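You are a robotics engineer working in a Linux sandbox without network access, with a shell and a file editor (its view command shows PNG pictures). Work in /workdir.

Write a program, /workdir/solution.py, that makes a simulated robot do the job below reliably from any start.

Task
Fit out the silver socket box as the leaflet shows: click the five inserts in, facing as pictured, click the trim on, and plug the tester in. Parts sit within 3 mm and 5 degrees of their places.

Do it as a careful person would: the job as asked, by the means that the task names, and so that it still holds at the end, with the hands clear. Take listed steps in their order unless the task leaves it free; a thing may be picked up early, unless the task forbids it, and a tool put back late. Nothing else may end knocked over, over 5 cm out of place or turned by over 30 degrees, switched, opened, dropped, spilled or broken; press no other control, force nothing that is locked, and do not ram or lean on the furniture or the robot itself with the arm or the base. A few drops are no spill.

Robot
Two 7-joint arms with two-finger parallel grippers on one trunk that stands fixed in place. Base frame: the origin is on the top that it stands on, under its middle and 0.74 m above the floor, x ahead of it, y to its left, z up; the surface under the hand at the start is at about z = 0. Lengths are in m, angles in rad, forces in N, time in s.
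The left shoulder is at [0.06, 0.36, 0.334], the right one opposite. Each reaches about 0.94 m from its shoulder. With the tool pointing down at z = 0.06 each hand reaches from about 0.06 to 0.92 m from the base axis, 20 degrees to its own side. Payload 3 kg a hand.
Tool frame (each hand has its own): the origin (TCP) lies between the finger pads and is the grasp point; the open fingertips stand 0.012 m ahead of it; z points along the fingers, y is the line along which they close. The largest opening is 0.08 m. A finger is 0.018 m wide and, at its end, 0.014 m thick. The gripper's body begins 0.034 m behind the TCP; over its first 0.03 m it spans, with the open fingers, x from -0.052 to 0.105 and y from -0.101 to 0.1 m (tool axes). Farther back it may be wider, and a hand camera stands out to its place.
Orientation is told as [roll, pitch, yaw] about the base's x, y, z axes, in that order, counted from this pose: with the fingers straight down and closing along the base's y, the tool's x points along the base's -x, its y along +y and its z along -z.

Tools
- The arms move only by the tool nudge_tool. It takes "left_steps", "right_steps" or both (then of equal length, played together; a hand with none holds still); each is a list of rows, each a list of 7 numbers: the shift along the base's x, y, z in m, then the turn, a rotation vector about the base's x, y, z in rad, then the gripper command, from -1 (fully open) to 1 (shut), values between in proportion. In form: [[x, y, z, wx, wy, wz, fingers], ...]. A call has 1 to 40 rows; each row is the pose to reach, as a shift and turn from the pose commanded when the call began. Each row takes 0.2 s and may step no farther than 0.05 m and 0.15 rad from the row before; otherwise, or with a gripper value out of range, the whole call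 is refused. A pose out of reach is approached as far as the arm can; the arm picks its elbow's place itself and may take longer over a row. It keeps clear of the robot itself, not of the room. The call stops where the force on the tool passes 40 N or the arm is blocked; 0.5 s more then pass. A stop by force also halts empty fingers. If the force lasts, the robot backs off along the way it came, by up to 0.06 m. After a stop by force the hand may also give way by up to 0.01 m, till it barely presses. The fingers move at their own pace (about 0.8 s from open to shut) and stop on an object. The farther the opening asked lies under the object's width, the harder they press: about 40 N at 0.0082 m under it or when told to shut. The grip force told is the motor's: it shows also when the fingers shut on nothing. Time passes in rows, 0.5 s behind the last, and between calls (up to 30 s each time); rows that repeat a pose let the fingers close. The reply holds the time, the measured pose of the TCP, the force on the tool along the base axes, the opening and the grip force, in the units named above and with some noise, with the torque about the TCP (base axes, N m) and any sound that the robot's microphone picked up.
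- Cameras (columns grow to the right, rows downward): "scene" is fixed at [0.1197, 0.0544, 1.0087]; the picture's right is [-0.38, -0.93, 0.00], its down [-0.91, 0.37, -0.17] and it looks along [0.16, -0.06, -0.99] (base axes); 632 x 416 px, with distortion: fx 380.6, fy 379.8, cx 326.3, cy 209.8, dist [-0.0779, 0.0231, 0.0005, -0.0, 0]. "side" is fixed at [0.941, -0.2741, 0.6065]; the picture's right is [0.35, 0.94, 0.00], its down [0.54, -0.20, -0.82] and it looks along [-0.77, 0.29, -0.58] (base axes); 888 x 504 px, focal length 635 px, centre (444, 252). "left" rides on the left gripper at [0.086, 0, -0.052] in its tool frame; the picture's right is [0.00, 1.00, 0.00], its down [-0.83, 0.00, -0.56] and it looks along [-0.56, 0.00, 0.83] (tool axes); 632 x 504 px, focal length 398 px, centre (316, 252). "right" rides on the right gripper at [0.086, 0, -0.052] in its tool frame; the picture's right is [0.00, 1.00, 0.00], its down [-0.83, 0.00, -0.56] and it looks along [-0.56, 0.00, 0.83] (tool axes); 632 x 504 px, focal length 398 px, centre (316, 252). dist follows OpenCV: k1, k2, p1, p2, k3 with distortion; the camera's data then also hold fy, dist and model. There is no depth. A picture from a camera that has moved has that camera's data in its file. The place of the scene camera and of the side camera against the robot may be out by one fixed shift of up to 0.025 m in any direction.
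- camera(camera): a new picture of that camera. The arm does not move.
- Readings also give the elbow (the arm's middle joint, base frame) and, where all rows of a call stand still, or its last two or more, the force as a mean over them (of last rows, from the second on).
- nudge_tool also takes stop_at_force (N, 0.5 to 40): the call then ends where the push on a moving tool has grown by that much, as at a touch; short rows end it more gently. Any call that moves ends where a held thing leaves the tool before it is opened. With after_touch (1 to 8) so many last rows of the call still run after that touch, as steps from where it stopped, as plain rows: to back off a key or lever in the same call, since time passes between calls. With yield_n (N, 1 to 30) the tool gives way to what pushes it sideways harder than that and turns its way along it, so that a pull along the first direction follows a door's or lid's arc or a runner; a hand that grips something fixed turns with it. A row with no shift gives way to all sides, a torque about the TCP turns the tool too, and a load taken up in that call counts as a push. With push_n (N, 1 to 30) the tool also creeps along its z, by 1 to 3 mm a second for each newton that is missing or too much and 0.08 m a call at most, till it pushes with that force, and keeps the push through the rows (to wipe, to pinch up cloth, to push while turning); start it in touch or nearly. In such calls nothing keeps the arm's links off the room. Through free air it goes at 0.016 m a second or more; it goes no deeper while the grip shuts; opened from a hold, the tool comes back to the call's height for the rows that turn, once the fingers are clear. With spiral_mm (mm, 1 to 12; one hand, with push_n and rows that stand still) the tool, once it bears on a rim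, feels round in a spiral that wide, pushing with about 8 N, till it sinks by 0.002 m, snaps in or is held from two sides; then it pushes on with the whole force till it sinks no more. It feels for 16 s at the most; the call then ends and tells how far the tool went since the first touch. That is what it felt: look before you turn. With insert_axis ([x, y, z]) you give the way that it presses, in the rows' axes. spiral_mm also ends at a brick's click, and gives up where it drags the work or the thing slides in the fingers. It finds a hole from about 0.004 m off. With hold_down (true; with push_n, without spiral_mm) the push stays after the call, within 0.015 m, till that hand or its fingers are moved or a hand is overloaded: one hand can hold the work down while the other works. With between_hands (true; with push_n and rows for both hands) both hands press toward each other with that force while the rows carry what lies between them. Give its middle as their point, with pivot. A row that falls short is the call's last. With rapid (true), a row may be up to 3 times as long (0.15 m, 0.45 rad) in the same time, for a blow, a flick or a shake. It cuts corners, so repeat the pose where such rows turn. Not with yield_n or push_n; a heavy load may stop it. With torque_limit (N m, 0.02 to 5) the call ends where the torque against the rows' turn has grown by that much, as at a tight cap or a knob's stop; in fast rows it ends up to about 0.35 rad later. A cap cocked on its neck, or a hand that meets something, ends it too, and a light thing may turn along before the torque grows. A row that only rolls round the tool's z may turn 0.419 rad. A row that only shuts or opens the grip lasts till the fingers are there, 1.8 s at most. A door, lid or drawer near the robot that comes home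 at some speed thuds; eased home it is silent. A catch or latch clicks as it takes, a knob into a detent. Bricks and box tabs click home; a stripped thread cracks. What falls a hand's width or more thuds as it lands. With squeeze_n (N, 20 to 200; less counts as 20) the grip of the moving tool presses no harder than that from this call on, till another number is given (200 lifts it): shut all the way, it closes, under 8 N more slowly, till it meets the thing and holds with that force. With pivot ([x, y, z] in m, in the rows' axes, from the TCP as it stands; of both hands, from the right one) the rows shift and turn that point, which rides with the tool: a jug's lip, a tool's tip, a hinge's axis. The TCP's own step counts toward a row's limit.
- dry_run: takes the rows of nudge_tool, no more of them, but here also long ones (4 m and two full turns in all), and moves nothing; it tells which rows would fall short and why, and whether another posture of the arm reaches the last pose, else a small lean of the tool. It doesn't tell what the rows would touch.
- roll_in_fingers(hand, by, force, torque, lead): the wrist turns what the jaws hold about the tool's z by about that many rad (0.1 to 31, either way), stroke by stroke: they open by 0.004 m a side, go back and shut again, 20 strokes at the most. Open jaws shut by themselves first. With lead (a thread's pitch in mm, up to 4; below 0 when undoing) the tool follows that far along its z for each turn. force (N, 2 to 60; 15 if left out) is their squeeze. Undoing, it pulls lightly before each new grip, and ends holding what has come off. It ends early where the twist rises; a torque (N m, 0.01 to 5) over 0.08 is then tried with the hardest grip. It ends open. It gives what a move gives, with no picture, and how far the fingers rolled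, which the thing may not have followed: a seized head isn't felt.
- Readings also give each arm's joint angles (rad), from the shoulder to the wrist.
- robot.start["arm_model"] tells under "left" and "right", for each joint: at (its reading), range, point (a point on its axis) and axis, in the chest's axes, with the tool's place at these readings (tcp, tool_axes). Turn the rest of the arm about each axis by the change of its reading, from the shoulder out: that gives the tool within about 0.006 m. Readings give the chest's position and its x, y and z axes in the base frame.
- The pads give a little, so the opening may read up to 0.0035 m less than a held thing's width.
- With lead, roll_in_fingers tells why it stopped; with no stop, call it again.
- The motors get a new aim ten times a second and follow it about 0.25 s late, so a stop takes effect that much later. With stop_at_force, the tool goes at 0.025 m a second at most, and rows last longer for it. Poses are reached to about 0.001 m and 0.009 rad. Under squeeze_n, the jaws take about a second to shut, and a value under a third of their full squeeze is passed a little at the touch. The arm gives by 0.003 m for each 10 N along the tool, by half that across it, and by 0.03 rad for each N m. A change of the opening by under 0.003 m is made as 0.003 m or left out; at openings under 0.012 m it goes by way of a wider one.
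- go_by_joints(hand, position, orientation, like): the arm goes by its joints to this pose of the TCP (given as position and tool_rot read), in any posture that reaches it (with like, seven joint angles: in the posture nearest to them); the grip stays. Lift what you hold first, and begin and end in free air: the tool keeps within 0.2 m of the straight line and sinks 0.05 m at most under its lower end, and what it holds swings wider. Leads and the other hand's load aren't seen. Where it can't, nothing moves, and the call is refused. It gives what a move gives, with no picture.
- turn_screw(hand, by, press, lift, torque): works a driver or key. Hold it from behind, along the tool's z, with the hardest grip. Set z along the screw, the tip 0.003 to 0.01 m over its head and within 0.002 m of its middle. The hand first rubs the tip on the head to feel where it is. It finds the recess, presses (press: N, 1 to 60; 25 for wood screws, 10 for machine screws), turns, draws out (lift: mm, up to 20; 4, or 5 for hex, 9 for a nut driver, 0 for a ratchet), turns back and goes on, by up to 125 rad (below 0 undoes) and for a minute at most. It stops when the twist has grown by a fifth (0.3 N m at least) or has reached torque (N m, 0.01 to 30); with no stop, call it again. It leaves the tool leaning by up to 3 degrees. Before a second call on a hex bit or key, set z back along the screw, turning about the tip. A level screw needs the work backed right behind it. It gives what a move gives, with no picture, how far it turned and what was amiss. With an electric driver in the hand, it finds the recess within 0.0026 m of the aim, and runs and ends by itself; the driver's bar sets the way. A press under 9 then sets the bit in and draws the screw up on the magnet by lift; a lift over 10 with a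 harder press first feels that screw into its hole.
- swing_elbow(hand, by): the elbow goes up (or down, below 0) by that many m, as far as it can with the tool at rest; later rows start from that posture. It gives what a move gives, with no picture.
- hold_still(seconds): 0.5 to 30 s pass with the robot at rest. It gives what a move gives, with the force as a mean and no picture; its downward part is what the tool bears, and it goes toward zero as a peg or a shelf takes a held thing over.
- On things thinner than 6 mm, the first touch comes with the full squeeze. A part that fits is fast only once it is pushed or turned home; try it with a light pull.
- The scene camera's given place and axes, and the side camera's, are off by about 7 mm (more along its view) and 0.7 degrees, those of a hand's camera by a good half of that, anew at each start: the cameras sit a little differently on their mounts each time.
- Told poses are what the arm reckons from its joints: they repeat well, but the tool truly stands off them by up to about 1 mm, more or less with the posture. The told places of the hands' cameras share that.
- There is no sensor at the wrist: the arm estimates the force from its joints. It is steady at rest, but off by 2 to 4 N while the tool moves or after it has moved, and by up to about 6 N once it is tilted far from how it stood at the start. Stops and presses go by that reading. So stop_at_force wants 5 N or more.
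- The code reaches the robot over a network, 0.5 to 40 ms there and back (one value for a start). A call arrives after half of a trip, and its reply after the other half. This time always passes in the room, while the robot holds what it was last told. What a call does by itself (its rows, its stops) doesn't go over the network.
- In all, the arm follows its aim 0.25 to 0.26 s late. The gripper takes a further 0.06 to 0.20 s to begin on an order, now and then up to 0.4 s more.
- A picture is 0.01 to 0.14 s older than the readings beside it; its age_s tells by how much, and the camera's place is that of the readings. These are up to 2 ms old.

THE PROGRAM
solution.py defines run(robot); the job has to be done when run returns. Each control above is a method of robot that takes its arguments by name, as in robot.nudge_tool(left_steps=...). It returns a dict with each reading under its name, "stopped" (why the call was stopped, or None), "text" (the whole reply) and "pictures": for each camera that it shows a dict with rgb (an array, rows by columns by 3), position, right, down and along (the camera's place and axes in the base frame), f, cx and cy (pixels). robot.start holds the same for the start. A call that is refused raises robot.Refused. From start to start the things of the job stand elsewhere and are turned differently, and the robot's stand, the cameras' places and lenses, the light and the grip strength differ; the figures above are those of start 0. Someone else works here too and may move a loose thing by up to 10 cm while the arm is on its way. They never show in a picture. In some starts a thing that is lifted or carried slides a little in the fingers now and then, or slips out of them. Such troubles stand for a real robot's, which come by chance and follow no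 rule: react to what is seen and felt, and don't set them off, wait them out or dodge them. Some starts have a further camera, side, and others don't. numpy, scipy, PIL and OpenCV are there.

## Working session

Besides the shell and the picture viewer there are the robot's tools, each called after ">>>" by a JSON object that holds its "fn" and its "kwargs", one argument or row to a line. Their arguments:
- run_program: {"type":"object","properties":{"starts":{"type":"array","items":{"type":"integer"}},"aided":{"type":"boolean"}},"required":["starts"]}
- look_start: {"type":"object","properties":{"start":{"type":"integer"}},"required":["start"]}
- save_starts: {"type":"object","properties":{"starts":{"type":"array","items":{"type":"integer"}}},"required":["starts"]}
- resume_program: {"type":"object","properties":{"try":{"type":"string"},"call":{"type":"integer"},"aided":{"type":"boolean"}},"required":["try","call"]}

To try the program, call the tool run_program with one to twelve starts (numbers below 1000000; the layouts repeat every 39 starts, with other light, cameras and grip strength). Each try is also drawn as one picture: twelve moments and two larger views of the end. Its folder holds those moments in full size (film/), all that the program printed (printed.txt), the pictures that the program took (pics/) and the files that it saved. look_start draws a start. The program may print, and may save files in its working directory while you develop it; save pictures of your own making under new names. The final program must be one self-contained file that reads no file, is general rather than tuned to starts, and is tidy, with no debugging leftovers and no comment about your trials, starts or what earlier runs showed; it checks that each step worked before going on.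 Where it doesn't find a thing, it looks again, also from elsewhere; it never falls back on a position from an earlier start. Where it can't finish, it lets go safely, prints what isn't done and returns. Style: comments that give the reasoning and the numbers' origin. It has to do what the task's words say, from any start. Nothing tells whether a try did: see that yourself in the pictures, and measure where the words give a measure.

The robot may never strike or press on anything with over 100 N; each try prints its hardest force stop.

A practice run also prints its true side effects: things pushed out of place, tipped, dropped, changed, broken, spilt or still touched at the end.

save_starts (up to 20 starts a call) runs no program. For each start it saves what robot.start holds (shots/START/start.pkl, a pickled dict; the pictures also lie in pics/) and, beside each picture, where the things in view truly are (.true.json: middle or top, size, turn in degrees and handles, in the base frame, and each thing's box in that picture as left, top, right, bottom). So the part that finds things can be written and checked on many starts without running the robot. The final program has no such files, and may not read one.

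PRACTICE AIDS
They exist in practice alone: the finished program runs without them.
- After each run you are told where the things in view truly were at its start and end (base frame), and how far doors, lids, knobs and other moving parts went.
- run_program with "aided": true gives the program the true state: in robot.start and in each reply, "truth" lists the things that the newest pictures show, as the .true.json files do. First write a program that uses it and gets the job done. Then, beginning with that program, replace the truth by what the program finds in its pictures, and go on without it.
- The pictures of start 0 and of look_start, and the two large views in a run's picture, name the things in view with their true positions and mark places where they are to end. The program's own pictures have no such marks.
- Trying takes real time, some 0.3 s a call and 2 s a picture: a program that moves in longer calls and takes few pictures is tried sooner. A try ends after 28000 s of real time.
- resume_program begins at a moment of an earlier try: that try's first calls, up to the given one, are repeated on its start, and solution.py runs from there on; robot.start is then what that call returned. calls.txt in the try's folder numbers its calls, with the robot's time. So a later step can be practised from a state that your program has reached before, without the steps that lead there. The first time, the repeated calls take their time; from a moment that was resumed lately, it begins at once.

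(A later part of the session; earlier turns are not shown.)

```bash
cd /workdir; ls dev dev/parts; wc -l dev/parts/*; ls | head -50
```

```text
dev:
all.py
all2.sh
base0.py
blk.py
blk2.py
build.sh
c_before.py
cal0.pkl
common.py
ctx.sh
debug.py
dims.py
drop.py
e.py
e1.py
ed.py
exp1.py
exp2.py
exp_head.py
exp_tilt.py
held.py
kin0.py
lg.sh
lib.py
mkres.py
mont.py
o.txt
o1.txt
o2.txt
p1.txt
p2.txt
parts
parts_v1
parts_v2
parts_v3
plot.py
probe.py
reg.py
reg.txt
res.py
show.py
sn1.py
survey_prog.py
t1.py
t10.py
t11.py
t12.py
t2.py
t3.py
t4.py
t5.py
t6.py
t7.py
t8.py
t9.py
u1.py
u2.py
u3.py
u4.py
u5.py
u6.py
u7.py
u8.py
v1.py
v2.py
v3.py
v4.py
w1.py
w10.py
w2.py
w3.py
w4.py
w5.py
w6.py
w7.py
w8.py
w9.py
why.py
why2.py
why3.py
why4.py
why5.py
x1.py
x2.py
x3.py
x4.py
x5.py
x6.py
x7.py
x8.py

dev/parts:
a_head.py
b_shapes.py
c_vision.py
d_arm.py
e_plan.py
f_body.py
g_job.py
   128 dev/parts/a_head.py
   251 dev/parts/b_shapes.py
   555 dev/parts/c_vision.py
   131 dev/parts/d_arm.py
   468 dev/parts/e_plan.py
   111 dev/parts/f_body.py
   475 dev/parts/g_job.py
  2119 total
__pycache__
dev
pics
runs
shots
solution.py
start0
v
```

```bash
cd /workdir/dev; cat parts/a_head.py parts/b_shapes.py
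```

```text
"""Fit out the socket box: five inserts, the trim frame, then the tester.

Every thing is known by its shape and is found by fitting that shape to the edges in the hand
cameras' pictures. A planner picks hand, grip and path against a model of the arms and of what
was seen. Each step is checked by sight and touch and is repeated where it did not take.

Poses are 4 x 4 matrices in the base frame; lengths are in m unless they are multiplied by MM.
"""
import copy
import itertools
from collections import Counter, namedtuple

import cv2
import numpy as np
from scipy.spatial.transform import Rotation

MM = 0.001
DEG = np.pi / 180
X, Y, Z = np.eye(3)
HANDS = ("left", "right")
SIDE = {"left": 1, "right": -1}
# The tool's axes at roll = pitch = yaw = 0, and the hand camera's place and view in them.
DOWN = np.diag([-1.0, 1.0, -1.0])
CAMERA_AT = np.array([0.086, 0, -0.052])
CAMERA_ALONG = np.array([-0.5625, 0, 0.8268])


# ---------------------------------------------------------------------------------- geometry

def turn(vector):
    return Rotation.from_rotvec(vector).as_matrix()


def turn_vector(matrix):
    return Rotation.from_matrix(matrix).as_rotvec()


def unit(v):
    return v / np.maximum(np.linalg.norm(v, axis=-1, keepdims=True), 1e-12)


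def pose_at(position=(0, 0, 0), axes=np.eye(3)):
    pose = np.eye(4)
    pose[:3, :3], pose[:3, 3] = axes, position
    return pose


def inverse(pose):
    return pose_at(-pose[:3, 3] @ pose[:3, :3], pose[:3, :3].T)


def shifted(pose, shift):
    return pose_at(pose[:3, 3] + shift, pose[:3, :3])


def backed(tool, distance):
    """The tool pose drawn back along its fingers."""
    return shifted(tool, -distance * tool[:3, 2])


def transform(pose, points):
    """Points (n x 3) under one pose or under a stack of poses."""
    return points @ np.swapaxes(pose[..., :3, :3], -1, -2) + pose[..., None, :3, 3]


def offset(start, end):
    """Shift and rotation vector, in base axes, that take one pose to another."""
    return np.r_[end[:3, 3] - start[:3, 3], turn_vector(end[:3, :3] @ start[:3, :3].T)]


def stepped(pose, step):
    return pose_at(pose[:3, 3] + step[:3], turn(step[3:]) @ pose[:3, :3])


def near(a, b, distance, angle):
    step = offset(a, b)
    return np.linalg.norm(step[:3]) <= distance and np.linalg.norm(step[3:]) <= angle


def line(start, step, count):
    """Evenly spaced poses from just after start to start + step."""
    steps = np.outer(np.arange(1, count + 1) / count, step)
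    poses = np.tile(start, (count, 1, 1))
    poses[:, :3, :3] = turn(steps[:, 3:]) @ start[:3, :3]
    poses[:, :3, 3] += steps[:, :3]
    return poses


def grid(*axes):
    return np.array(list(itertools.product(*axes)), float)


class Solids:
    """A set of cuboids, each given as (pose, low corner, high corner) and maybe a padding."""

    def __init__(self, cuboids):
        self.cuboids = [(*cuboid, 0)[:4] for cuboid in cuboids]
        self.axes = np.array([p[:3, :3] for p, *_ in self.cuboids]).reshape(-1, 3, 3)
        self.middle = np.array([p[:3, 3] @ p[:3, :3] + np.add(lo, hi) / 2
                                for p, lo, hi, _ in self.cuboids]).reshape(-1, 1, 3)
        self.half = np.array([np.subtract(hi, lo) / 2
                              for _, lo, hi, _ in self.cuboids]).reshape(-1, 1, 3)
        self.padding = np.array([cuboid[3] for cuboid in self.cuboids])

    def distance(self, points):
        """Signed distance from each point to the nearest cuboid."""
        flat = points.reshape(-1, 3).T
        nearest = np.full(flat.shape[1], np.inf)
        for axes, middle, half, padding in zip(self.axes, self.middle, self.half, self.padding):
            beyond = np.abs(axes.T @ flat - middle.T) - half.T
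            outside = np.sqrt((np.maximum(beyond, 0) ** 2).sum(0))
            nearest = np.minimum(nearest, outside + np.minimum(beyond.max(0), 0) - padding)
        return nearest.reshape(points.shape[:-1])

    def near(self, point, radius):
        """Only the cuboids within the radius of the point."""
        beyond = np.abs(point @ self.axes - self.middle[:, 0]) - self.half[:, 0]
        return Solids(itertools.compress(self.cuboids, beyond.max(1) < radius + self.padding))

    def hide(self, points, eye):
        """Which points have a cuboid between them and the eye (the slab test)."""
        start = points @ self.axes - self.middle
        way = (eye - points) @ self.axes + 1e-12
        a, b = (-self.half - start) / way, (self.half - start) / way
        enter, leave = np.minimum(a, b).max(-1), np.maximum(a, b).min(-1)
        return ((enter < leave) & (leave > 0) & (enter < 1)).any(0)


# ------------------------------------------------------------------------------------ shapes
# Sizes are the parts' own, in mm. Each part's axes are those of the leaflet's view from above:
# x to the right, y away from the reader, z up.

# For each colour, the mix of red, green and blue that drops where an area of that colour ends.
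# The mixes for hues add up to nothing, so shadows on the grey bench leave no edge in them.
CHANNELS = {"light": (0.33, 0.33, 0.33), "dark": (-0.33, -0.33, -0.33), "red": (1, -0.5, -0.5),
            "green": (-0.7, 1, -0.3), "blue": (-0.7, -0.3, 1), "yellow": (0.6, 0.4, -1),
            "wood": (0.8, 0.2, -1), "any": (0.33, 0.33, 0.33)}
COLOURS = list(CHANNELS)
MIXES = np.array(list(CHANNELS.values()), np.float32)
ANY = COLOURS.index("any")      # for edges that may rise or drop, as on bare metal
# Hue and its tolerance (degrees), and the saturation from which on the colour is certain.
HUES = {"red": (0, 18, 0.4), "green": (140, 35, 0.35), "blue": (222, 20, 0.5),
        "yellow": (43, 12, 0.66), "wood": (32, 12, 0.3)}

# An OUTLINE shows only where the surface turns away from the camera; a BORDER parts two colours
# on one face; a STROKE is a thin printed line.
OUTLINE, BORDER, STROKE = range(3)
EDGE = np.dtype([("point", float, 3), ("along", float, 3), ("face", float, 3),
                 ("other", float, 3), ("radius", float), ("colour", int), ("kind", int),
                 ("detail", bool)])
PATCH = np.dtype([("point", float, 3), ("face", float, 3), ("colour", int)])


def rectangle(x0, x1, y0, y1):
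    return np.array([[x0, y0], [x1, y0], [x1, y1], [x0, y1]], float)


def circle(x, y, radius):
    count = int(np.clip(2 * radius, 8, 24))
    angles = np.arange(count) * 2 * np.pi / count
    return [x, y] + radius / np.cos(np.pi / count) * np.c_[np.cos(angles), np.sin(angles)]


class Shape:
    """A thing as cuboids (its bulk) and as sample points of its edges and colours (its look)."""

    def __init__(self, colour, spacing=4, ups=(Z,), twofold=True):
        self.colour, self.spacing = colour, spacing
        self.ups = np.array(ups)        # the own directions that can point up when it lies at rest
        self.twofold = twofold          # it is the same after half a turn about its z
        self.cuboids = []
        self.edges, self.patches = np.zeros(0, EDGE), np.zeros(0, PATCH)

    def edge(self, a, b, face, other, colour, kind=OUTLINE, radius=0.0, detail=False):
        a, b = np.array(a, float), np.array(b, float)
        count = max(1, int(np.linalg.norm(b - a) / self.spacing))
        self.edges = np.append(self.edges, np.array(
            [((a + (b - a) * k / (count + 1)) * MM, unit(b - a), face, other, radius * MM,
              COLOURS.index(colour), kind, detail) for k in range(1, count + 1)], EDGE))

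    def paint(self, points, face, colour):
        self.patches = np.append(self.patches, np.array(
            [(p * MM, face, COLOURS.index(colour)) for p in points], PATCH))

    def bulk(self, low, high):
        self.cuboids.append((np.multiply(low, MM), np.multiply(high, MM)))

    def walls(self, corners, bottom, top, colour, radius=0.0):
        """The outline of an upright prism; corners run anticlockwise, or clockwise for a hole."""
        normals = unit(np.cross(np.c_[np.roll(corners, -1, 0) - corners, np.zeros(4)], Z))
        for k, (a, b) in enumerate(zip(corners, np.roll(corners, -1, 0))):
            self.edge([*a, top], [*b, top], Z, normals[k], colour, radius=radius)
            self.edge([*a, bottom], [*b, bottom], -Z, normals[k], colour, radius=radius)
            if np.cross(normals[k - 1], normals[k])[2] > 0:
                self.edge([*a, bottom], [*a, top], normals[k - 1], normals[k], colour,
                          radius=radius)

    def block(self, low, high, colour, radius=0.0):
        self.bulk(low, high)
        a, b = np.add(low, radius), np.subtract(high, radius)
        self.walls(rectangle(a[0], b[0], a[1], b[1]), a[2], b[2], colour, radius)
        counts = np.maximum(1, np.subtract(high, low) // 8).astype(int)
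        spans = [lo + (hi - lo) * (np.arange(n) + 0.5) / n for lo, hi, n in zip(low, high, counts)]
        for axis in range(3):
            for sign, level in ((-1, low[axis]), (1, high[axis])):
                points = grid(*spans[:axis], [level], *spans[axis + 1:])
                self.paint(points, sign * np.eye(3)[axis], colour)

    def mark(self, corners, level, colour, kind=BORDER, proud=0.35):
        """Something printed on, or cut into, the top face."""
        level += proud
        for a, b in zip(corners, np.roll(corners, -1, 0)):
            outward = unit(np.cross([*(b - a), 0], Z))
            self.edge([*a, level], [*b, level], Z, outward, colour, kind, detail=True)
        if kind == BORDER:
            covered = [p["face"][2] > 0 and cv2.pointPolygonTest(
                corners.astype(np.float32), tuple(p["point"][:2] / MM), True) > -1
                for p in self.patches]
            self.patches = self.patches[~np.array(covered, bool)]

    def in_hand(self):
        """The same shape on any ground and in the hand's shadow, where white looks grey."""
        shape = copy.deepcopy(self)
        shape.edges["colour"][shape.edges["kind"] == OUTLINE] = ANY
        shape.patches["colour"][shape.patches["colour"] == COLOURS.index("light")] = ANY
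        return shape

    def placed(self, pose, grow=0.0):
        return [(pose, low - grow, high + grow) for low, high in self.cuboids]

    def corners(self):
        return np.vstack([grid(*zip(low, high)) for low, high in self.cuboids])

    def resting(self, place, axes, floor=0.0):
        """The pose with these axes whose lowest corner is on the floor."""
        return pose_at([*place[:2], floor - (self.corners() @ axes[2]).min()], axes)

    def bottom(self, pose):
        return transform(pose, self.corners())[:, 2].min()

    def nearest_up(self, pose):
        return self.ups[(self.ups @ pose[2, :3]).argmax()]

    def lean(self, pose):
        return np.arccos(min(self.nearest_up(pose) @ pose[2, :3], 1))


# An insert lies 4 degrees aslant on its sides, as its face plate is wider than its body.
FLANKS = unit(np.array([X, -X, Y, -Y]) + 0.068 * Z)


def insert_shape(colour, marks, twofold=False):
    shape = Shape(colour, ups=(Z, *FLANKS, -Z), twofold=twofold)
    shape.block((-22.42, -22.42, 11), (22.42, 22.42, 19), colour, radius=0.8)
    shape.block((-20.38, -20.38, -19), (20.38, 20.38, 11), "dark", radius=1.1)
    for corners, *look in marks:
        shape.mark(corners, 19, *look)
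    return shape


def tester_shape():
    shape = Shape("yellow", ups=(Y, -Y, X, -X, -Z))
    shape.block((-19.8, -17.8, -18.3), (19.8, 17.8, 17.5), "yellow", radius=4)
    for signs, k in itertools.product(grid(*[(-1, 1)] * 3), range(3)):
        corner, (face, a, b) = signs * (15.8, 13.8, 13.9) - 0.4 * Z, np.roll(np.diag(signs), k, 0)
        shape.edge(corner + a - b, corner - a + b, face, unit(a + b), "yellow", radius=4)
    for x in (-9.5, 9.5):
        shape.bulk((x - 2, -2, -37.5), (x + 2, 2, -17.5))
        for side, front in itertools.product((X, -X), (Y, -Y)):
            shape.edge((x, 0, -38), (x, 0, -17.5), side, front, "any", radius=1.9, detail=True)
        # Where the tips end tells best how the tester leans, so they count threefold.
        for side in (X, -X, Y, -Y) * 3:
            tip, along = np.array([x, 0, -35.7]), np.cross(side, Z)
            shape.edge(tip - along, tip + along, -Z, side, "any", radius=1.9, detail=True)
    for x in (-8.5, 0, 8.5):
        shape.mark(circle(x, 0, 3.07), 17.5, "dark")
    return shape


PITCH = 52          # from bay to bay
BAYS = PITCH * np.arange(-2, 3)


def trim_shape(creases=False):
    """From very close, the creases between its top and the windows' walls show too."""
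    shape = Shape("dark", spacing=8)
    shape.walls(rectangle(-134.7, 134.7, -27.85, 27.85), -2.95, 2.95, "dark", radius=1)
    for x in BAYS:
        window = rectangle(x - 23.1, x + 23.1, -23.1, 23.1)
        shape.walls(window[::-1], -3.95, 3.95, "dark")
        if creases:
            shape.mark(window, 3.95, "any", proud=0)
    for y in (-26.1, 26.1):
        shape.bulk((-136, y - 2.9, -4), (136, y + 2.9, 4))
        shape.paint(grid(np.linspace(-130, 130, 16), [y], [4]), Z, "dark")
    for x0, x1 in zip(np.r_[-136, BAYS + 23.2], np.r_[BAYS - 23.2, 136]):
        shape.bulk((x0, -23.2, -4), (x1, 23.2, 4))
        shape.paint(grid([(x0 + x1) / 2], [-12, 0, 12], [4]), Z, "dark")
    return shape


def box_shape():
    """Its origin is the middle of its top face."""
    shape = Shape("light")
    shape.bulk((-146, -30.5, -42), (146, 30.5, 0))
    shape.bulk((-170, -12, -42), (170, 12, -36))
    for x in BAYS:
        shape.mark(rectangle(x - 20.75, x + 20.75, -20.75, 20.75), 0, "dark", proud=0)
    shape.paint(grid(np.linspace(-130, 130, 11), [-25, 25], [0]), Z, "light")
    shape.paint(grid(BAYS, [-8, 0, 8], [0]), Z, "dark")
    return shape


def stand_shape():
    shape = Shape("wood", spacing=5)
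    shape.block((-30, -26, -12.5), (30, 26, 12.5), "wood")
    shape.mark(rectangle(-30, 30, -4.5, 4.5), 12.5, "dark", proud=0)
    return shape


def socket_marks(hole, ring):
    return [(circle(-9.5, 0, hole), "dark"), (circle(9.5, 0, hole), "dark"),
            (circle(0, 0, 18.05), ring, STROKE)]


INSERTS = ("red insert", "white insert", "black insert", "blue insert", "green insert")
PARTS = (*INSERTS, "trim", "tester")    # in the leaflet's order
SHAPES = {
    "red insert": insert_shape("red", [(circle(0, 6, 8), "light", BORDER, 0.9),
                                       (rectangle(-13.35, 13.35, -15.25, -9.65), "light")]),
    "white insert": insert_shape("light", socket_marks(3.2, "dark"), twofold=True),
    "black insert": insert_shape("dark", socket_marks(2.1, "light"), twofold=True),
    "blue insert": insert_shape("blue", [
        (rectangle(-16.45, -2.95, 3.7, 10.15), "light", STROKE),
        (rectangle(2.95, 16.45, 3.7, 10.15), "light", STROKE),
        (rectangle(-4.55, 4.55, -10.85, -7.4), "light", STROKE)]),
    "green insert": insert_shape("green", [
        (rectangle(-14.1, 14.1, 9.55, 16.7), "light"),
        (np.array([[-7.1, 2.6], [-7.1, -8.75], [-3.05, -8.75], [-3.05, -12.75], [3.05, -12.75],
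                   [3.05, -8.75], [7.1, -8.75], [7.1, 2.6]]), "dark")]),
    "tester": tester_shape(), "trim": trim_shape(), "box": box_shape(), "stand": stand_shape()}


def fitted_box(count):
    """The box together with the face plates of its first so many inserts."""
    shape = box_shape()
    for name, x in zip(INSERTS[:count], BAYS):
        shape.bulk((x - 22.5, -22.5, 0), (x + 22.5, 22.5, 8))
        for key in ("edges", "patches"):
            own, added = getattr(shape, key), getattr(SHAPES[name], key).copy()
            added["point"] += np.multiply((x, 0, -11), MM)
            covered = np.abs(own["point"][:, :2] / MM - (x, 0)).max(1) < 22.5
            setattr(shape, key, np.append(own[~covered], added[added["point"][:, 2] > 0]))
    return shape


# How the parts look in the hand. Only the trim is darker than whatever it is carried over.
HELD = {name: SHAPES[name].in_hand() for name in (*INSERTS, "tester")}
HELD["trim"] = trim_shape(creases=True)
# How far each part goes into or onto its seat, and its points that have to find the way in.
DEPTH = {**dict.fromkeys(INSERTS, 30 * MM), "trim": 8 * MM, "tester": 20 * MM}
LEADING = {**dict.fromkeys(INSERTS, MM * grid((-20, 20), (-20, 20), [-19])),
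           "trim": MM * grid((-104, 104), [0], [-4]), "tester": MM * grid((-9.5, 9.5), [0], [-37.5])}
BOX_TOP = 42 * MM
REST_TOP = 12 * MM              # of the wooden rest on which the trim is laid out
FACE_TOP = BOX_TOP + 8 * MM     # face plates and trim are equally thick and lie on the box
FACING = turn(-90 * DEG * Z)    # the leaflet's axes for a reader who stands where the robot does

# The leaflet is an A3 board that leans back at 62 degrees. It is located, as an obstacle, by its
# step numbers and drawings: mm to the right of its middle and up from its foot.
LEAN = turn(62 * DEG * X)
INK = MM * np.array(
    [(x, 259, 0) for x in (-190, -110, -53, -30, 50, 106, 130, 187)]
    + [(x, 204, 0) for x in (-157, -77, 82, 163)]
    + [(x, 126, 0) for x in (-190, -132, -110, -29, 29)]
    + [(-157, 66, 0), (4, 69, 0), (61, 77, 0), (86, 73, 0), (111, 68, 0)]
    + [(x, 67, 0) for x in (141, 166, 191)]) @ LEAN.T
```

```bash
cd /workdir/dev; head -c 28000 parts/c_vision.py
```

```text
# ------------------------------------------------------------------------------------- sight

Fit = namedtuple("Fit", "score pose")
NOTHING = Fit(0.0, None)
# How far a fit may leave its first guess: shifts, then turns.
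LEVEL = np.array([0.02, 0.02, 0.4 * MM, 0.2 * DEG, 0.2 * DEG, 0.5])
RESTING = np.array([0.02, 0.02, 0.05 * MM, 0.05 * DEG, 0.05 * DEG, 0.5])
ALOFT = np.array([0.02, 0.02, 0.01, 0.2 * DEG, 0.2 * DEG, 0.5])
LOOSE = np.array([0.02, 0.02, 0.01, 0.2, 0.2, 0.5])
FIXED = np.array([MM, MM, 0.5 * MM, 0.002, 0.002, 0.004])
GUIDED = np.array([0.2 * MM, 0.2 * MM, 5 * MM, 0.0002, 0.0002, 0.002])
SLIDING = np.array([5 * MM, MM, 5 * MM, 0.001, 0.0005, 0.001])    # these two along the tool's axes
SWINGING = np.array([5 * MM, MM, 5 * MM, 0.001, 0.2, 0.001])


def ramp(value, zero, one):
    return np.clip((value - zero) / (one - zero), 0, 1)


def best_of(fits):
    return max(fits, key=lambda fit: fit.score, default=NOTHING)


def told_pose(picture):
    axes = np.array([picture["right"], picture["down"], picture["along"]]).T
    return pose_at(picture["position"], turn(turn_vector(axes)))


class Camera:
    """A hand camera: its told pose on the tool, its error on its mount, its colour for the bench."""

    def __init__(self, on_tool):
        self.on_tool, self.mount, self.grey = on_tool, np.eye(4), None


class View:
    """One picture of a hand camera, with its colours given as shares of the bench's."""

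    def __init__(self, picture, camera, gap):
        rgb = picture["rgb"].astype(np.float32)
        if camera.grey is None:
            camera.grey = np.median(rgb.reshape(-1, 3), axis=0)
        self.camera, self.rgb, self.f = camera, rgb / camera.grey, picture["f"]
        # The told centre counts from the corner of the first pixel, an array from its middle.
        self.centre = np.array([picture["cx"], picture["cy"]]) - 0.5
        self.size = np.array(rgb.shape[1::-1])
        self.gap = gap
        self.place(told_pose(picture))
        self.likeness = self._likeness(cv2.GaussianBlur(self.rgb, (0, 0), 1))

    def place(self, told):
        """Set where the picture was taken, and with that the tool and the fingers that it shows."""
        self.told, self.tool = told, told @ inverse(self.camera.on_tool)
        self.fingers = [(self.tool @ pose_at(sign * self.gap / 2 * Y, np.diag([sign, sign, 1])),
                         np.multiply(low, MM), np.multiply(high, MM)) for sign in (1, -1)
                        for low, high in (((-10.5, -1, -8), (10.5, 16, 13.5)),
                                          ((-12, 5, -45), (12, 27, -6)))]

    @staticmethod
    def _likeness(rgb):
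        """For each colour, how well each pixel agrees with it (0 to 1)."""
        hue, saturation, value = cv2.split(cv2.cvtColor(rgb, cv2.COLOR_RGB2HSV))
        maps = {name: ramp(np.abs((hue - middle + 180) % 360 - 180), 1.5 * width, width)
                * ramp(saturation, full - 0.18, full) * ramp(saturation * value, 0.06, 0.14)
                for name, (middle, width, full) in HUES.items()}
        maps["wood"] *= ramp(saturation, 0.68, 0.55)
        maps["light"] = ramp(value, 0.6, 1.25) * ramp(saturation, 0.4, 0.25)
        maps["dark"] = ramp(value, 0.85, 0.6) * ramp(saturation * value, 0.3, 0.18)
        maps["any"] = np.ones_like(value)
        return np.array([maps[name] for name in COLOURS], np.float32)

    @property
    def pose(self):
        return self.told @ self.camera.mount

    @property
    def eye(self):
        return self.pose[:3, 3]

    def project(self, points):
        local = (points - self.eye) @ self.pose[:3, :3]
        return self.centre + self.f * local[..., :2] / np.maximum(local[..., 2:], MM)

    def shows(self, points, cuboids=()):
        pixels = self.project(points)
        inside = ((pixels > 4) & (pixels < self.size - 5)).all(-1)
        return inside & ~Solids([*self.fingers, *cuboids]).hide(points, self.eye)

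    @staticmethod
    def sample(image, pixels):
        flat = np.clip(pixels, -9, 9999).astype(np.float32).reshape(len(pixels), -1, 2)
        values = cv2.remap(image, flat, None, cv2.INTER_LINEAR, borderMode=cv2.BORDER_REPLICATE)
        return values.reshape(pixels.shape[:-1] + image.shape[2:])


def edges_of(shape, pose, eye):
    """The edge samples that face the eye, in the base frame; "other" points across the edge."""
    own_eye = transform(inverse(pose), eye[None])[0]
    edges = shape.edges.copy()
    sight = unit(own_eye - edges["point"])
    first, second = (edges["face"] * sight).sum(1), (edges["other"] * sight).sum(1)
    outline = edges["kind"] == OUTLINE
    across = unit(np.cross(edges["along"], sight))
    outward = edges["other"] + outline[:, None] * edges["face"]
    edges["other"] = across * np.sign((across * outward).sum(1, keepdims=True))
    edges["point"] += edges["radius"][:, None] * edges["other"]
    end_on = np.abs((edges["along"] * sight).sum(1)) > 0.985
    edges = edges[np.where(outline, first * second < 0, first > 0.15) & ~end_on]
    edges = edges[~Solids(shape.placed(np.eye(4), -1.3 * MM)).hide(edges["point"], own_eye)]
    edges["point"] = transform(pose, edges["point"])
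    for key in ("along", "other"):
        edges[key] = edges[key] @ pose[:3, :3].T
    return edges


def patches_of(shape, pose, eye):
    """The colour samples that face the eye, and the share of area that each stands for."""
    own_eye = transform(inverse(pose), eye[None])[0]
    weight = (shape.patches["face"] * unit(own_eye - shape.patches["point"])).sum(1)
    keep = weight > 0.15
    keep[keep] = ~Solids(shape.placed(np.eye(4), -0.3 * MM)).hide(shape.patches["point"][keep],
                                                                  own_eye)
    patches = shape.patches[keep]
    patches["point"] = transform(pose, patches["point"])
    return patches, weight[keep]


def on_pins(edges):
    return edges["detail"] & (edges["kind"] == OUTLINE)


def gloom(rgb, *size):
    """Where all within that size is dark. There a thing may be lighter or darker than its ground."""
    return cv2.dilate(rgb.mean(2), np.ones(size)) < 0.55


Match = namedtuple("Match", "edges gradient miss trust")


def match(view, shape, pose, others, reach):
    """Look across each expected edge, up to reach pixels, for the edge in the picture.

    Gives for each sample the pixels that it moves per metre, how many pixels away the picture's
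    edge lies, and how clear that is (0 to 1)."""
    edges = edges_of(shape, pose, view.eye)
    edges = edges[view.shows(edges["point"], others)]
    if not len(edges):
        return Match(edges, np.zeros((0, 3)), np.zeros(0), np.zeros(0))
    pixels = view.project(edges["point"])
    flow = (view.project(edges["point"][:, None] + 1e-5 * np.eye(3)) - pixels[:, None]) / 1e-5
    along = unit((edges["along"][..., None] * flow).sum(1))
    across = along[:, ::-1] * [1, -1]
    across *= np.sign(((edges["other"][..., None] * flow).sum(1) * across).sum(1, keepdims=True))
    steps = np.arange(-np.ceil(reach) - 3, np.ceil(reach) + 3.1, 0.5)
    strips = (pixels[:, None, None] + steps[:, None, None] * across[:, None, None]
              + np.arange(-1.5, 2)[:, None] * along[:, None, None])
    profile = cv2.GaussianBlur(view.sample(view.rgb, strips).mean(2), (11, 1), 1.4)
    slopes = np.gradient(profile, 0.5, axis=1)
    drop = -(slopes * MIXES[edges["colour"]][:, None]).sum(2)
    either = (edges["colour"] == ANY)[:, None] | (edges["kind"] == OUTLINE)[:, None] & gloom(profile, 1, 11)
    response = np.where((edges["kind"] == STROKE)[:, None], np.gradient(drop, 0.5, axis=1),
                        np.where(either, np.sqrt((slopes ** 2).mean(2)), drop))
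    before, here, after = response[:, 4:-6], response[:, 5:-5], response[:, 6:-4]
    steps = steps[5:-5]
    peaks = np.where((here >= before) & (here > after), np.maximum(here, 0), 0)
    # The glint down the middle of a pin must not outbid its faint outline.
    bids = np.minimum(peaks, np.where(on_pins(edges), 0.05, np.inf)[:, None])
    pick = np.arange(len(edges)), (bids * np.exp(-1.5 * (steps / reach) ** 2)).argmax(1)
    bend = np.minimum(before[pick] - 2 * here[pick] + after[pick], -1e-9)
    miss = steps[pick[1]] + np.clip(0.25 * (before[pick] - after[pick]) / bend, -0.5, 0.5)
    # The cameras' grain makes slopes of up to about 0.01 a pixel.
    return Match(edges, (flow * across[:, None]).sum(2), miss, ramp(peaks[pick], 0.01, 0.035))


def equations(found, centre, reach):
    """Weighted rows that tie a small shift, and turn about the centre, to the edges' misses."""
    weight = np.sqrt(found.trust) / (1 + (found.miss / (0.5 * reach)) ** 2)
    # A wide search would take one side of a pin, or the glint on it, for the other side.
    weight[on_pins(found.edges)] *= reach < 2.1
    rows = np.c_[found.gradient, np.cross(found.edges["point"] - centre, found.gradient)]
    return rows * weight[:, None], found.miss * weight


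def reaches(view, pose, doubt):
    """Ever shorter search widths, in pixels, for a pose that may be out by doubt."""
    first = doubt * view.f / np.linalg.norm(pose[:3, 3] - view.eye)
    return np.r_[np.geomspace(max(first, 3), 2, 5), 2]


def refine(views, shape, guess, others=(), slack=LEVEL, axes=np.eye(3), doubt=3 * MM):
    """Gauss-Newton fit of the pose to the edges; slack is given along the axes."""
    pose, prior = guess, np.kron(np.eye(2), axes.T) / slack[:, None]
    for widths in zip(*[reaches(view, guess, doubt) for view in views]):
        parts = [equations(match(view, shape, pose, others, reach), pose[:3, 3], reach)
                 for view, reach in zip(views, widths)]
        rows, wanted = map(np.concatenate, zip((prior, prior @ offset(pose, guess)), *parts))
        pose = stepped(pose, np.linalg.solve(rows.T @ rows, rows.T @ wanted))
    return Fit(agreement(views, shape, pose, others), pose)


def colour_agreement(views, shape, pose, others):
    """How well the colours agree (0 to 1), and the largest share of the thing that a view shows."""
    total = count = share = 0.0
    for view in views:
        patches, weight = patches_of(shape, pose, view.eye)
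        shown = weight * view.shows(patches["point"], others)
        columns, rows = np.clip(view.project(patches["point"]).round(), 0, view.size - 1).T
        total += shown @ view.likeness[patches["colour"], rows.astype(int), columns.astype(int)]
        count += shown.sum()
        share = max(share, shown.sum() / max(weight.sum(), 1e-9))
    return total / max(count, 1e-9), share


def agreement(views, shape, pose, others=(), error=0.6 * MM):
    """How well outline, details and colours agree with the pictures (0 to 1)."""
    hits, detail = [], []
    for view in views:
        # Shape and pose are allowed the error, and the picture's edges about a pixel.
        tolerance = np.hypot(0.9, error * view.f / np.linalg.norm(pose[:3, 3] - view.eye))
        found = match(view, shape, pose, others, 2 * tolerance)
        hits.append(found.trust * np.exp(-0.5 * (found.miss / tolerance) ** 2))
        detail.append(found.edges["detail"])
    hits, detail = np.concatenate(hits), np.concatenate(detail)
    colours, share = colour_agreement(views, shape, pose, others)
    weight = 1.0 + detail
    return hits @ weight / (weight.sum() + 2) * np.sqrt(colours) * ramp(share, 0.1, 0.4)


def turns_with(ups, step, span=360):
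    """Axes for a thing that has one of the ups on top, for every heading."""
    tips = [Rotation.align_vectors([Z], [up])[0].as_matrix() for up in ups]
    return [turn(yaw * DEG * Z) @ tip for tip in tips for yaw in np.arange(0, span, step)]


def search(view, shape, turns, place, radius, cell, others=(), floor=0.0):
    """Slide the shape, in each of the turns, over a plan view about the place."""
    poses = [shape.resting(place, axes, floor) for axes in turns]
    level = transform(poses[0], shape.corners())[:, 2].max()
    if view.eye[2] < level + 0.04:
        return []       # from so low there is no plan view
    slide = int(radius / cell)
    spread = int((np.linalg.norm(shape.corners(), axis=1).max() + 0.035) / cell)
    span = np.arange(-slide - spread, slide + spread + 1) * cell
    points = grid(place[0] + span, place[1] + span, [level])
    pixels = view.project(points).reshape(len(span), len(span), 2)
    shown = view.shows(points, others).reshape(len(span), len(span))
    plan = view.sample(cv2.GaussianBlur(view.rgb, (0, 0), 0.8), pixels)
    # Sixteen maps a colour for its edges by direction, and one for the colour itself. What is
    # hidden speaks neither for nor against a pose.
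    maps = np.zeros((len(COLOURS), 17) + shown.shape, np.float32)
    for colour in {*shape.edges["colour"], *shape.patches["colour"]}:
        slopes = np.array(np.gradient(plan @ MIXES[colour]))
        steepness = np.hypot(*slopes) + 1e-6
        either = (colour == ANY) | (COLOURS[colour] == "dark") & gloom(plan, 3, 3)
        for k in range(16):
            drop = -(np.cos(k * np.pi / 8) * slopes[0] + np.sin(k * np.pi / 8) * slopes[1])
            drop = np.where(either, np.abs(drop), drop)
            maps[colour, k] = cv2.blur(ramp(drop, 0.02, 0.07) * (drop / steepness) ** 4, (2, 2))
        maps[colour, 16] = view.sample(view.likeness[colour], pixels)
    maps[..., ~shown] = 0.3
    windows = np.lib.stride_tricks.sliding_window_view(maps, (2 * slide + 1,) * 2, axis=(2, 3))
    eye = view.eye

    def on_plan(points):
        return eye[:2] + (points - eye)[:, :2] * (level - eye[2]) / (points - eye)[:, 2:]

    def cells(points):
        found = np.round((on_plan(points) - place[:2]) / cell).astype(int)
        return tuple(np.clip(found + spread, 0, 2 * spread).T)

    fits = []
    for pose in poses:
        edges, (patches, weight) = edges_of(shape, pose, eye), patches_of(shape, pose, eye)
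        if not len(edges) or not len(patches):
            continue
        at = on_plan(edges["point"])
        across = (on_plan(edges["point"] + 1e-4 * edges["along"]) - at)[:, ::-1] * [1, -1]
        outward = on_plan(edges["point"] + 1e-4 * edges["other"]) - at
        across *= np.sign((across * outward).sum(1, keepdims=True))
        way = np.round(np.arctan2(across[:, 1], across[:, 0]) * 8 / np.pi).astype(int) % 16
        total = windows[(edges["colour"], way, *cells(edges["point"]))].mean(0)
        total = total + np.tensordot((weight / weight.sum()).astype(np.float32),
                                     windows[(patches["colour"], 16, *cells(patches["point"]))], 1)
        best = np.array(np.unravel_index(total.argmax(), total.shape))
        fits.append(Fit(total.max() / 2, shifted(pose, np.r_[(best - slide) * cell, 0])))
    return fits


def distinct(fits, count):
    """The best so many fits that differ from each other."""
    kept = []
    for fit in sorted(fits, key=lambda fit: -fit.score):
        if not any(near(fit.pose, other.pose, 0.01, 22 * DEG) for other in kept):
            kept.append(fit)
            if len(kept) == count:
                break
    return kept


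def spots(views, colours, others, least, level):
    """Places at that level where all views that show them have a part-sized blot of the colours."""
    xs, ys = np.arange(-0.06, 0.75, 4 * MM), np.arange(-0.72, 0.72, 4 * MM)
    points = grid(xs, ys, [level]).reshape(len(xs), len(ys), 3)

    def plan_of(view, colour):
        if colour != "light":
            return view.sample(view.likeness[COLOURS.index(colour)], view.project(points))
        # Under a lamp the bench is as light as a white part is elsewhere, but over a wider area.
        light = view.sample(cv2.blur(view.rgb, (3, 3)), view.project(points)).min(2) + 0.01
        bench = np.maximum(cv2.morphologyEx(light, cv2.MORPH_OPEN, np.ones((19, 19))), 0.6)
        return ramp(light / bench, 1.15, 1.6)

    plans = [np.where(view.shows(points.reshape(-1, 3), others).reshape(len(xs), -1),
                      np.max([plan_of(view, colour) for colour in colours], axis=0), np.nan)
             for view in views]
    plan = np.fmin.reduce(plans)
    plan = cv2.blur(np.nan_to_num(plan), (9, 9)) - 0.6 * cv2.blur(np.nan_to_num(plan, nan=0.5), (25, 25))
    places = []
    while plan.max() > least and len(places) < 3:
        i, j = np.unravel_index(plan.argmax(), plan.shape)
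        places.append(points[i, j])
        plan[max(i - 10, 0):i + 11, max(j - 10, 0):j + 11] = 0
    return places


def evidence(views, shape, fit, others):
    """A fit's agreement beyond chance, summed over the edges that the pictures show.

    No picture speaks against pins that would be hidden or would stick in another thing, so the
    score alone would favour such poses."""
    if fit.pose is None:
        return 0
    shown = sum(len(match(view, shape, fit.pose, others, 2).edges) for view in views)
    buried = np.mean(Solids(others).distance(transform(fit.pose, shape.corners())) < -4 * MM)
    return (fit.score - buried - 0.3) * shown


def best_twin(views, shape, fit, others, slack):
    """Try the poses that look nearly the same: quarter turns or, for long things, a bar's width along."""
    upright = np.eye(3)[np.abs(fit.pose[2, :3]).argmax()]
    axis = upright if shape is SHAPES["tester"] else Z
    changes = [pose_at(axes=turn(k * DEG * axis)) for k in (90, 180, 270)]
    if shape in (SHAPES["trim"], SHAPES["box"]):
        changes = [pose_at(x * MM * X) for x in (-6, 6)]
    twins = [refine(views, shape, fit.pose @ change, others, slack) for change in changes]
    return max([fit, *twins], key=lambda f: evidence(views, shape, f, others) + 1.5 * (f is fit))


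def as_lying(views, shape, fit, others):
    """Hold a free fit to how things can lie: level, or else propped up by something."""
    def borne(fit, sunk):
        touching = Solids(others).distance(transform(fit.pose, shape.edges["point"])).min() < doubt
        return Fit(fit.score - 0.3 * (not touching or shape.bottom(fit.pose) < -sunk), fit.pose)

    # Distance shows worst. If a known floor is near, the thing is slid onto it along the sight.
    sight = fit.pose[:3, 3] - views[0].eye
    doubt = 3 * MM + 0.025 * np.linalg.norm(sight)
    choices = [(0.06, borne(fit, doubt))]
    if shape.lean(fit.pose) < 12 * DEG:
        righting = np.cross(fit.pose[:3, :3] @ shape.nearest_up(fit.pose), Z)
        level = refine(views, shape, stepped(fit.pose, np.r_[0, 0, 0, righting]), others, ALOFT)
        choices.append((0.03, borne(level, 0)))
        for floor in (0, REST_TOP) if shape is SHAPES["trim"] else (0,):
            height = shape.bottom(level.pose) - floor
            if abs(height) < 2 * doubt and unit(sight)[2] < -0.3:
                guess = shifted(level.pose, -sight * height / sight[2])
                choices.append((0, refine(views, shape, guess, others, RESTING)))
    return max(choices, key=lambda choice: choice[1].score - choice[0])[1]


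def find_resting(view, shape, place, others):
    fits = search(view, shape, turns_with(shape.ups[:1], 10), place, 0.03, 1.5 * MM, others)
    fit = best_of(refine([view], shape, f.pose, others) for f in distinct(fits, 3))
    return best_twin([view], shape, fit, others, LEVEL) if fit.score > 0.3 else fit


def find_tumbled(views, shape, place, others, floor=0.0):
    """For a thing that leans on something: any of 60 evenly spread own directions may be up."""
    heights, angles = np.linspace(-1, 1, 60), np.arange(60) * np.pi * (3 - np.sqrt(5))
    ups = np.c_[np.sqrt(1 - heights ** 2)[:, None] * np.c_[np.cos(angles), np.sin(angles)], heights]
    turns, fits = turns_with([*shape.ups, *ups], 15), []
    for view in views:
        for fit in distinct(search(view, shape, turns, place, 0.036, 1.8 * MM, others, floor), 16):
            fit = refine([view], shape, fit.pose, others, LOOSE, doubt=5 * MM)
            fits.append(refine(views, shape, fit.pose, others, LOOSE, doubt=5 * MM))
    fits = [as_lying(views, shape, fit, others) for fit in distinct(fits, 16)]
    if not fits:
        return NOTHING
    return refit(views, shape, max(fits, key=lambda f: evidence(views, shape, f, others)).pose, others)


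def find_long(views, shape, turns, others=(), floor=0.0):
    """Search the whole work area for the box or the trim."""
    return best_of(best_twin([view], shape, refine([view], shape, fit.pose, others, doubt=6 * MM),
                             others, LEVEL) for view in views
                   for fit in sorted(search(view, shape, turns, (0.33, 0), 0.33, 3 * MM, others, floor),
                                     key=lambda fit: -fit.score)[:3])


def find_leaflet(views):
    """The pose of the middle of the leaflet's foot, by where its print shows as dark blots."""
    blots = []
    for view in views:
        grey = np.log(view.rgb.mean(2) + 0.05)
        paper = cv2.morphologyEx(cv2.blur(grey, (3, 3)), cv2.MORPH_CLOSE, np.ones((35, 35)))
        ink = ramp(paper - grey, 0.25, 0.6).astype(np.float32)
        blots.append(cv2.GaussianBlur(ink, (0, 0), 5) - cv2.GaussianBlur(ink, (0, 0), 16))

    def best(trials):
        points = INK @ (turn(trials[:, 2:] * Z) @ FACING).swapaxes(1, 2)
        points = (points + trials[:, None] * [1, 1, 0]).swapaxes(0, 1)
        total = count = 0
        for view, blot in zip(views, blots):
            shown = np.array([view.shows(row) for row in points])
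            total = total + (view.sample(blot, view.project(points)) * shown).sum(0)
            count = count + shown.sum(0)
        score = total / (count + 10)
        return score.max(), trials[score.argmax()]

    _, trial = best(grid(np.arange(0.38, 0.68, 0.01), np.arange(-0.4, 0.44, 0.01),
                         np.arange(-20, 21, 4) * DEG))
    for step in (3 * MM, MM):
        score, trial = best(trial + grid(*[np.arange(-4, 5)] * 3) * [step, step, 4 * step])
    return Fit(score, pose_at([*trial[:2], 0], turn(trial[2] * Z) @ FACING))


def find_about(view, shape, guess, others=(), slack=LEVEL):
    """Fit a thing whose turn is known, and its place to within 2 cm."""
    fits = search(view, shape, [guess[:3, :3]], guess[:3, 3], 0.02, 1.5 * MM, others, shape.bottom(guess))
    return refine([view], shape, fits[0].pose if fits else guess, others, slack)


def refit(views, shape, pose, others):
    """Fit a thing anew where it was."""
    fit = best_twin(views, shape, refine(views, shape, pose, others, LOOSE), others, LOOSE)
    return as_lying(views, shape, fit, others)


def find_seated(view, shape, guesses, others):
    """Fit a part in a seat, which only lets it stand proud, unless it clearly lies otherwise.

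    Joints and mirrorings about a seated part blur its edges, hence the larger error allowed."""
    def best(fits):
        return best_of(Fit(agreement([view], shape, pose, others, 1.2 * MM), pose) for _, pose in fits)

    guided = best(refine([view], shape, guess, others, GUIDED) for guess in guesses)
    free = best(refit([view], shape, guess, others) for guess in guesses)
    if free.score < guided.score + 0.03:
        return guided
    quarters = np.round(offset(guided.pose, free.pose)[5] / (90 * DEG))
    if quarters:
        turned = pose_at(axes=turn(quarters * 90 * DEG * Z))
        guided = best(refine([view], shape, guess @ turned, others, GUIDED) for guess in guesses)
    return free if guided.score < min(free.score - 0.1, 0.72) else guided


def find_held(view, shape, hold, others, may_swing):
    """Fit a part between the pads, where it can slide along them and swing about their axis.

    One picture shows a swing poorly, so the part is taken to sit as it did unless a slide fits
    better, and to have swung only if that fits better still."""
    def rated(pose):
        return Fit(agreement([view], shape, pose, others, 0.25 * MM), pose)

    def fit_from(pose, slack, doubt):
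        return rated(refine([view], shape, pose, others, slack, view.tool[:3, :3], doubt).pose)

    def best(swings, slack):
        slides = 5 * MM * np.arange(-1, 2)
        trials = grid(slides, slides + 3 * MM, swings) if kept.score < 0.6 else ()
        guesses = [view.tool @ pose_at((x, 0, z), turn(swing * Y)) @ inverse(hold)
                   for x, z, swing in [(0, 0, 0), *trials]]
        fit = best_of([fit_from(kept.pose, slack, MM)]
                      + [fit_from(guess, slack, 3 * MM) for guess in guesses])
        return best_of([fit, fit_from(fit.pose, slack, MM)])

    kept = rated(view.tool @ inverse(hold))
    fits = [kept, best([0], SLIDING),
            best((-0.3, -0.1, 0.1, 0.3), SWINGING) if may_swing else NOTHING]
    return fits[np.argmax([fit.score for fit in fits] - np.array([0, 0.02, 0.07]))]


def find(name, view, others):
    """Search a picture for a loose thing that lies as it was laid out."""
    shape, solids = SHAPES[name], Solids(others)
    if name == "trim":
        fit = find_long([view], shape, turns_with([Z], 2, 180), others, REST_TOP)
        fits = [refit([view], shape, fit.pose, others)] if fit.score else []
    else:
        fits = [find_resting(view, shape, place, others)
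                for place in spots([view], [shape.colour], others, 0.35, 0.03)]
    return best_of(fit for fit in fits if fit.score and solids.distance(
        transform(fit.pose, shape.patches["point"])).mean() > 2 * MM)


def witnesses(views, place, others):
    """The nearest three of the views that show the place."""
    return sorted((view for view in views if view.shows(place[None], others)[0]),
                  key=lambda view: np.linalg.norm(place - view.eye))[:3]


def find_fallen(name, views, others):
    """Poses in which a thing that fell might lie, each rated by its evidence."""
    shape, fits, tried = SHAPES[name], [], []
    if name == "trim":
        turns = turns_with([Z], 2, 180) + turns_with([unit(Z + 0.8 * Y)], 3)
        fits = [refit([view], shape, fit.pose, others) for view in views for floor in (0, 0.025, 0.05)
                if (fit := find_long([view], shape, turns, others, floor)).score]
    else:
        mixes = [shape.colour], ["dark"], [shape.colour, "dark"]
        for floor, colours in itertools.product((0, BOX_TOP), mixes if name in INSERTS else mixes[:1]):
            for place in spots(views, colours, others, 0.1, floor + 0.025):
                if ((not floor or Solids(others).distance(place) < 0.045)
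                        and all(np.linalg.norm(place - other) > 0.02 for other in tried)):
                    tried.append(place)
                    fits.append(find_tumbled(witnesses(views, place, others), shape, place, others, floor))
    return [Fit(evidence(witnesses(views, fit.pose[:3, 3], ()), shape, fit, others), fit.pose)
            for fit in fits if fit.score]


def confirm(views, shape, pose, others):
    """Fit a doubtful find to views from several sides; gives its pose if they bear it out."""
    views = witnesses(views, pose[:3, 3], ())
    fits = [refit(views, shape, refit([view], shape, pose, others).pose, others) for view in views]
    if len(shape.ups) > 1:
        fits.append(find_tumbled(views, shape, pose[:3, 3], others, max(shape.bottom(pose), 0)))
    fit = max(fits, key=lambda f: evidence(views, shape, f, others), default=NOTHING)
    # With so many poses to choose from, dark clutter can agree by up to 0.55.
    return fit.pose if fit.score > 0.6 and evidence(views, shape, fit, others) > 30 else None


def calibrate(views, box):
    """Fit the box's pose and the camera's error on its mount to views from several sides.

    The mount's error turns with the hand while the box stays, which tells the two apart."""
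    camera, shape, guess = views[0].camera, SHAPES["box"], box
    # The box is screwed flat to the bench, and seems to leave it only by the arm's own errors.
    # A hand camera is out by about 4 mm and 0.4 degrees.
    prior = np.diag(1 / np.r_[0.02, 0.02, 0.05 * MM, 0.3 * DEG, 0.3 * DEG, 0.1,
                              [4 * MM] * 3, [0.4 * DEG] * 3])
    seen = [find_about(view, shape, box, slack=LOOSE).pose for view in views]
    for reach in (3, 4, 3, 2, 2):
        parts = [(prior, prior @ np.r_[offset(box, guess), of
```

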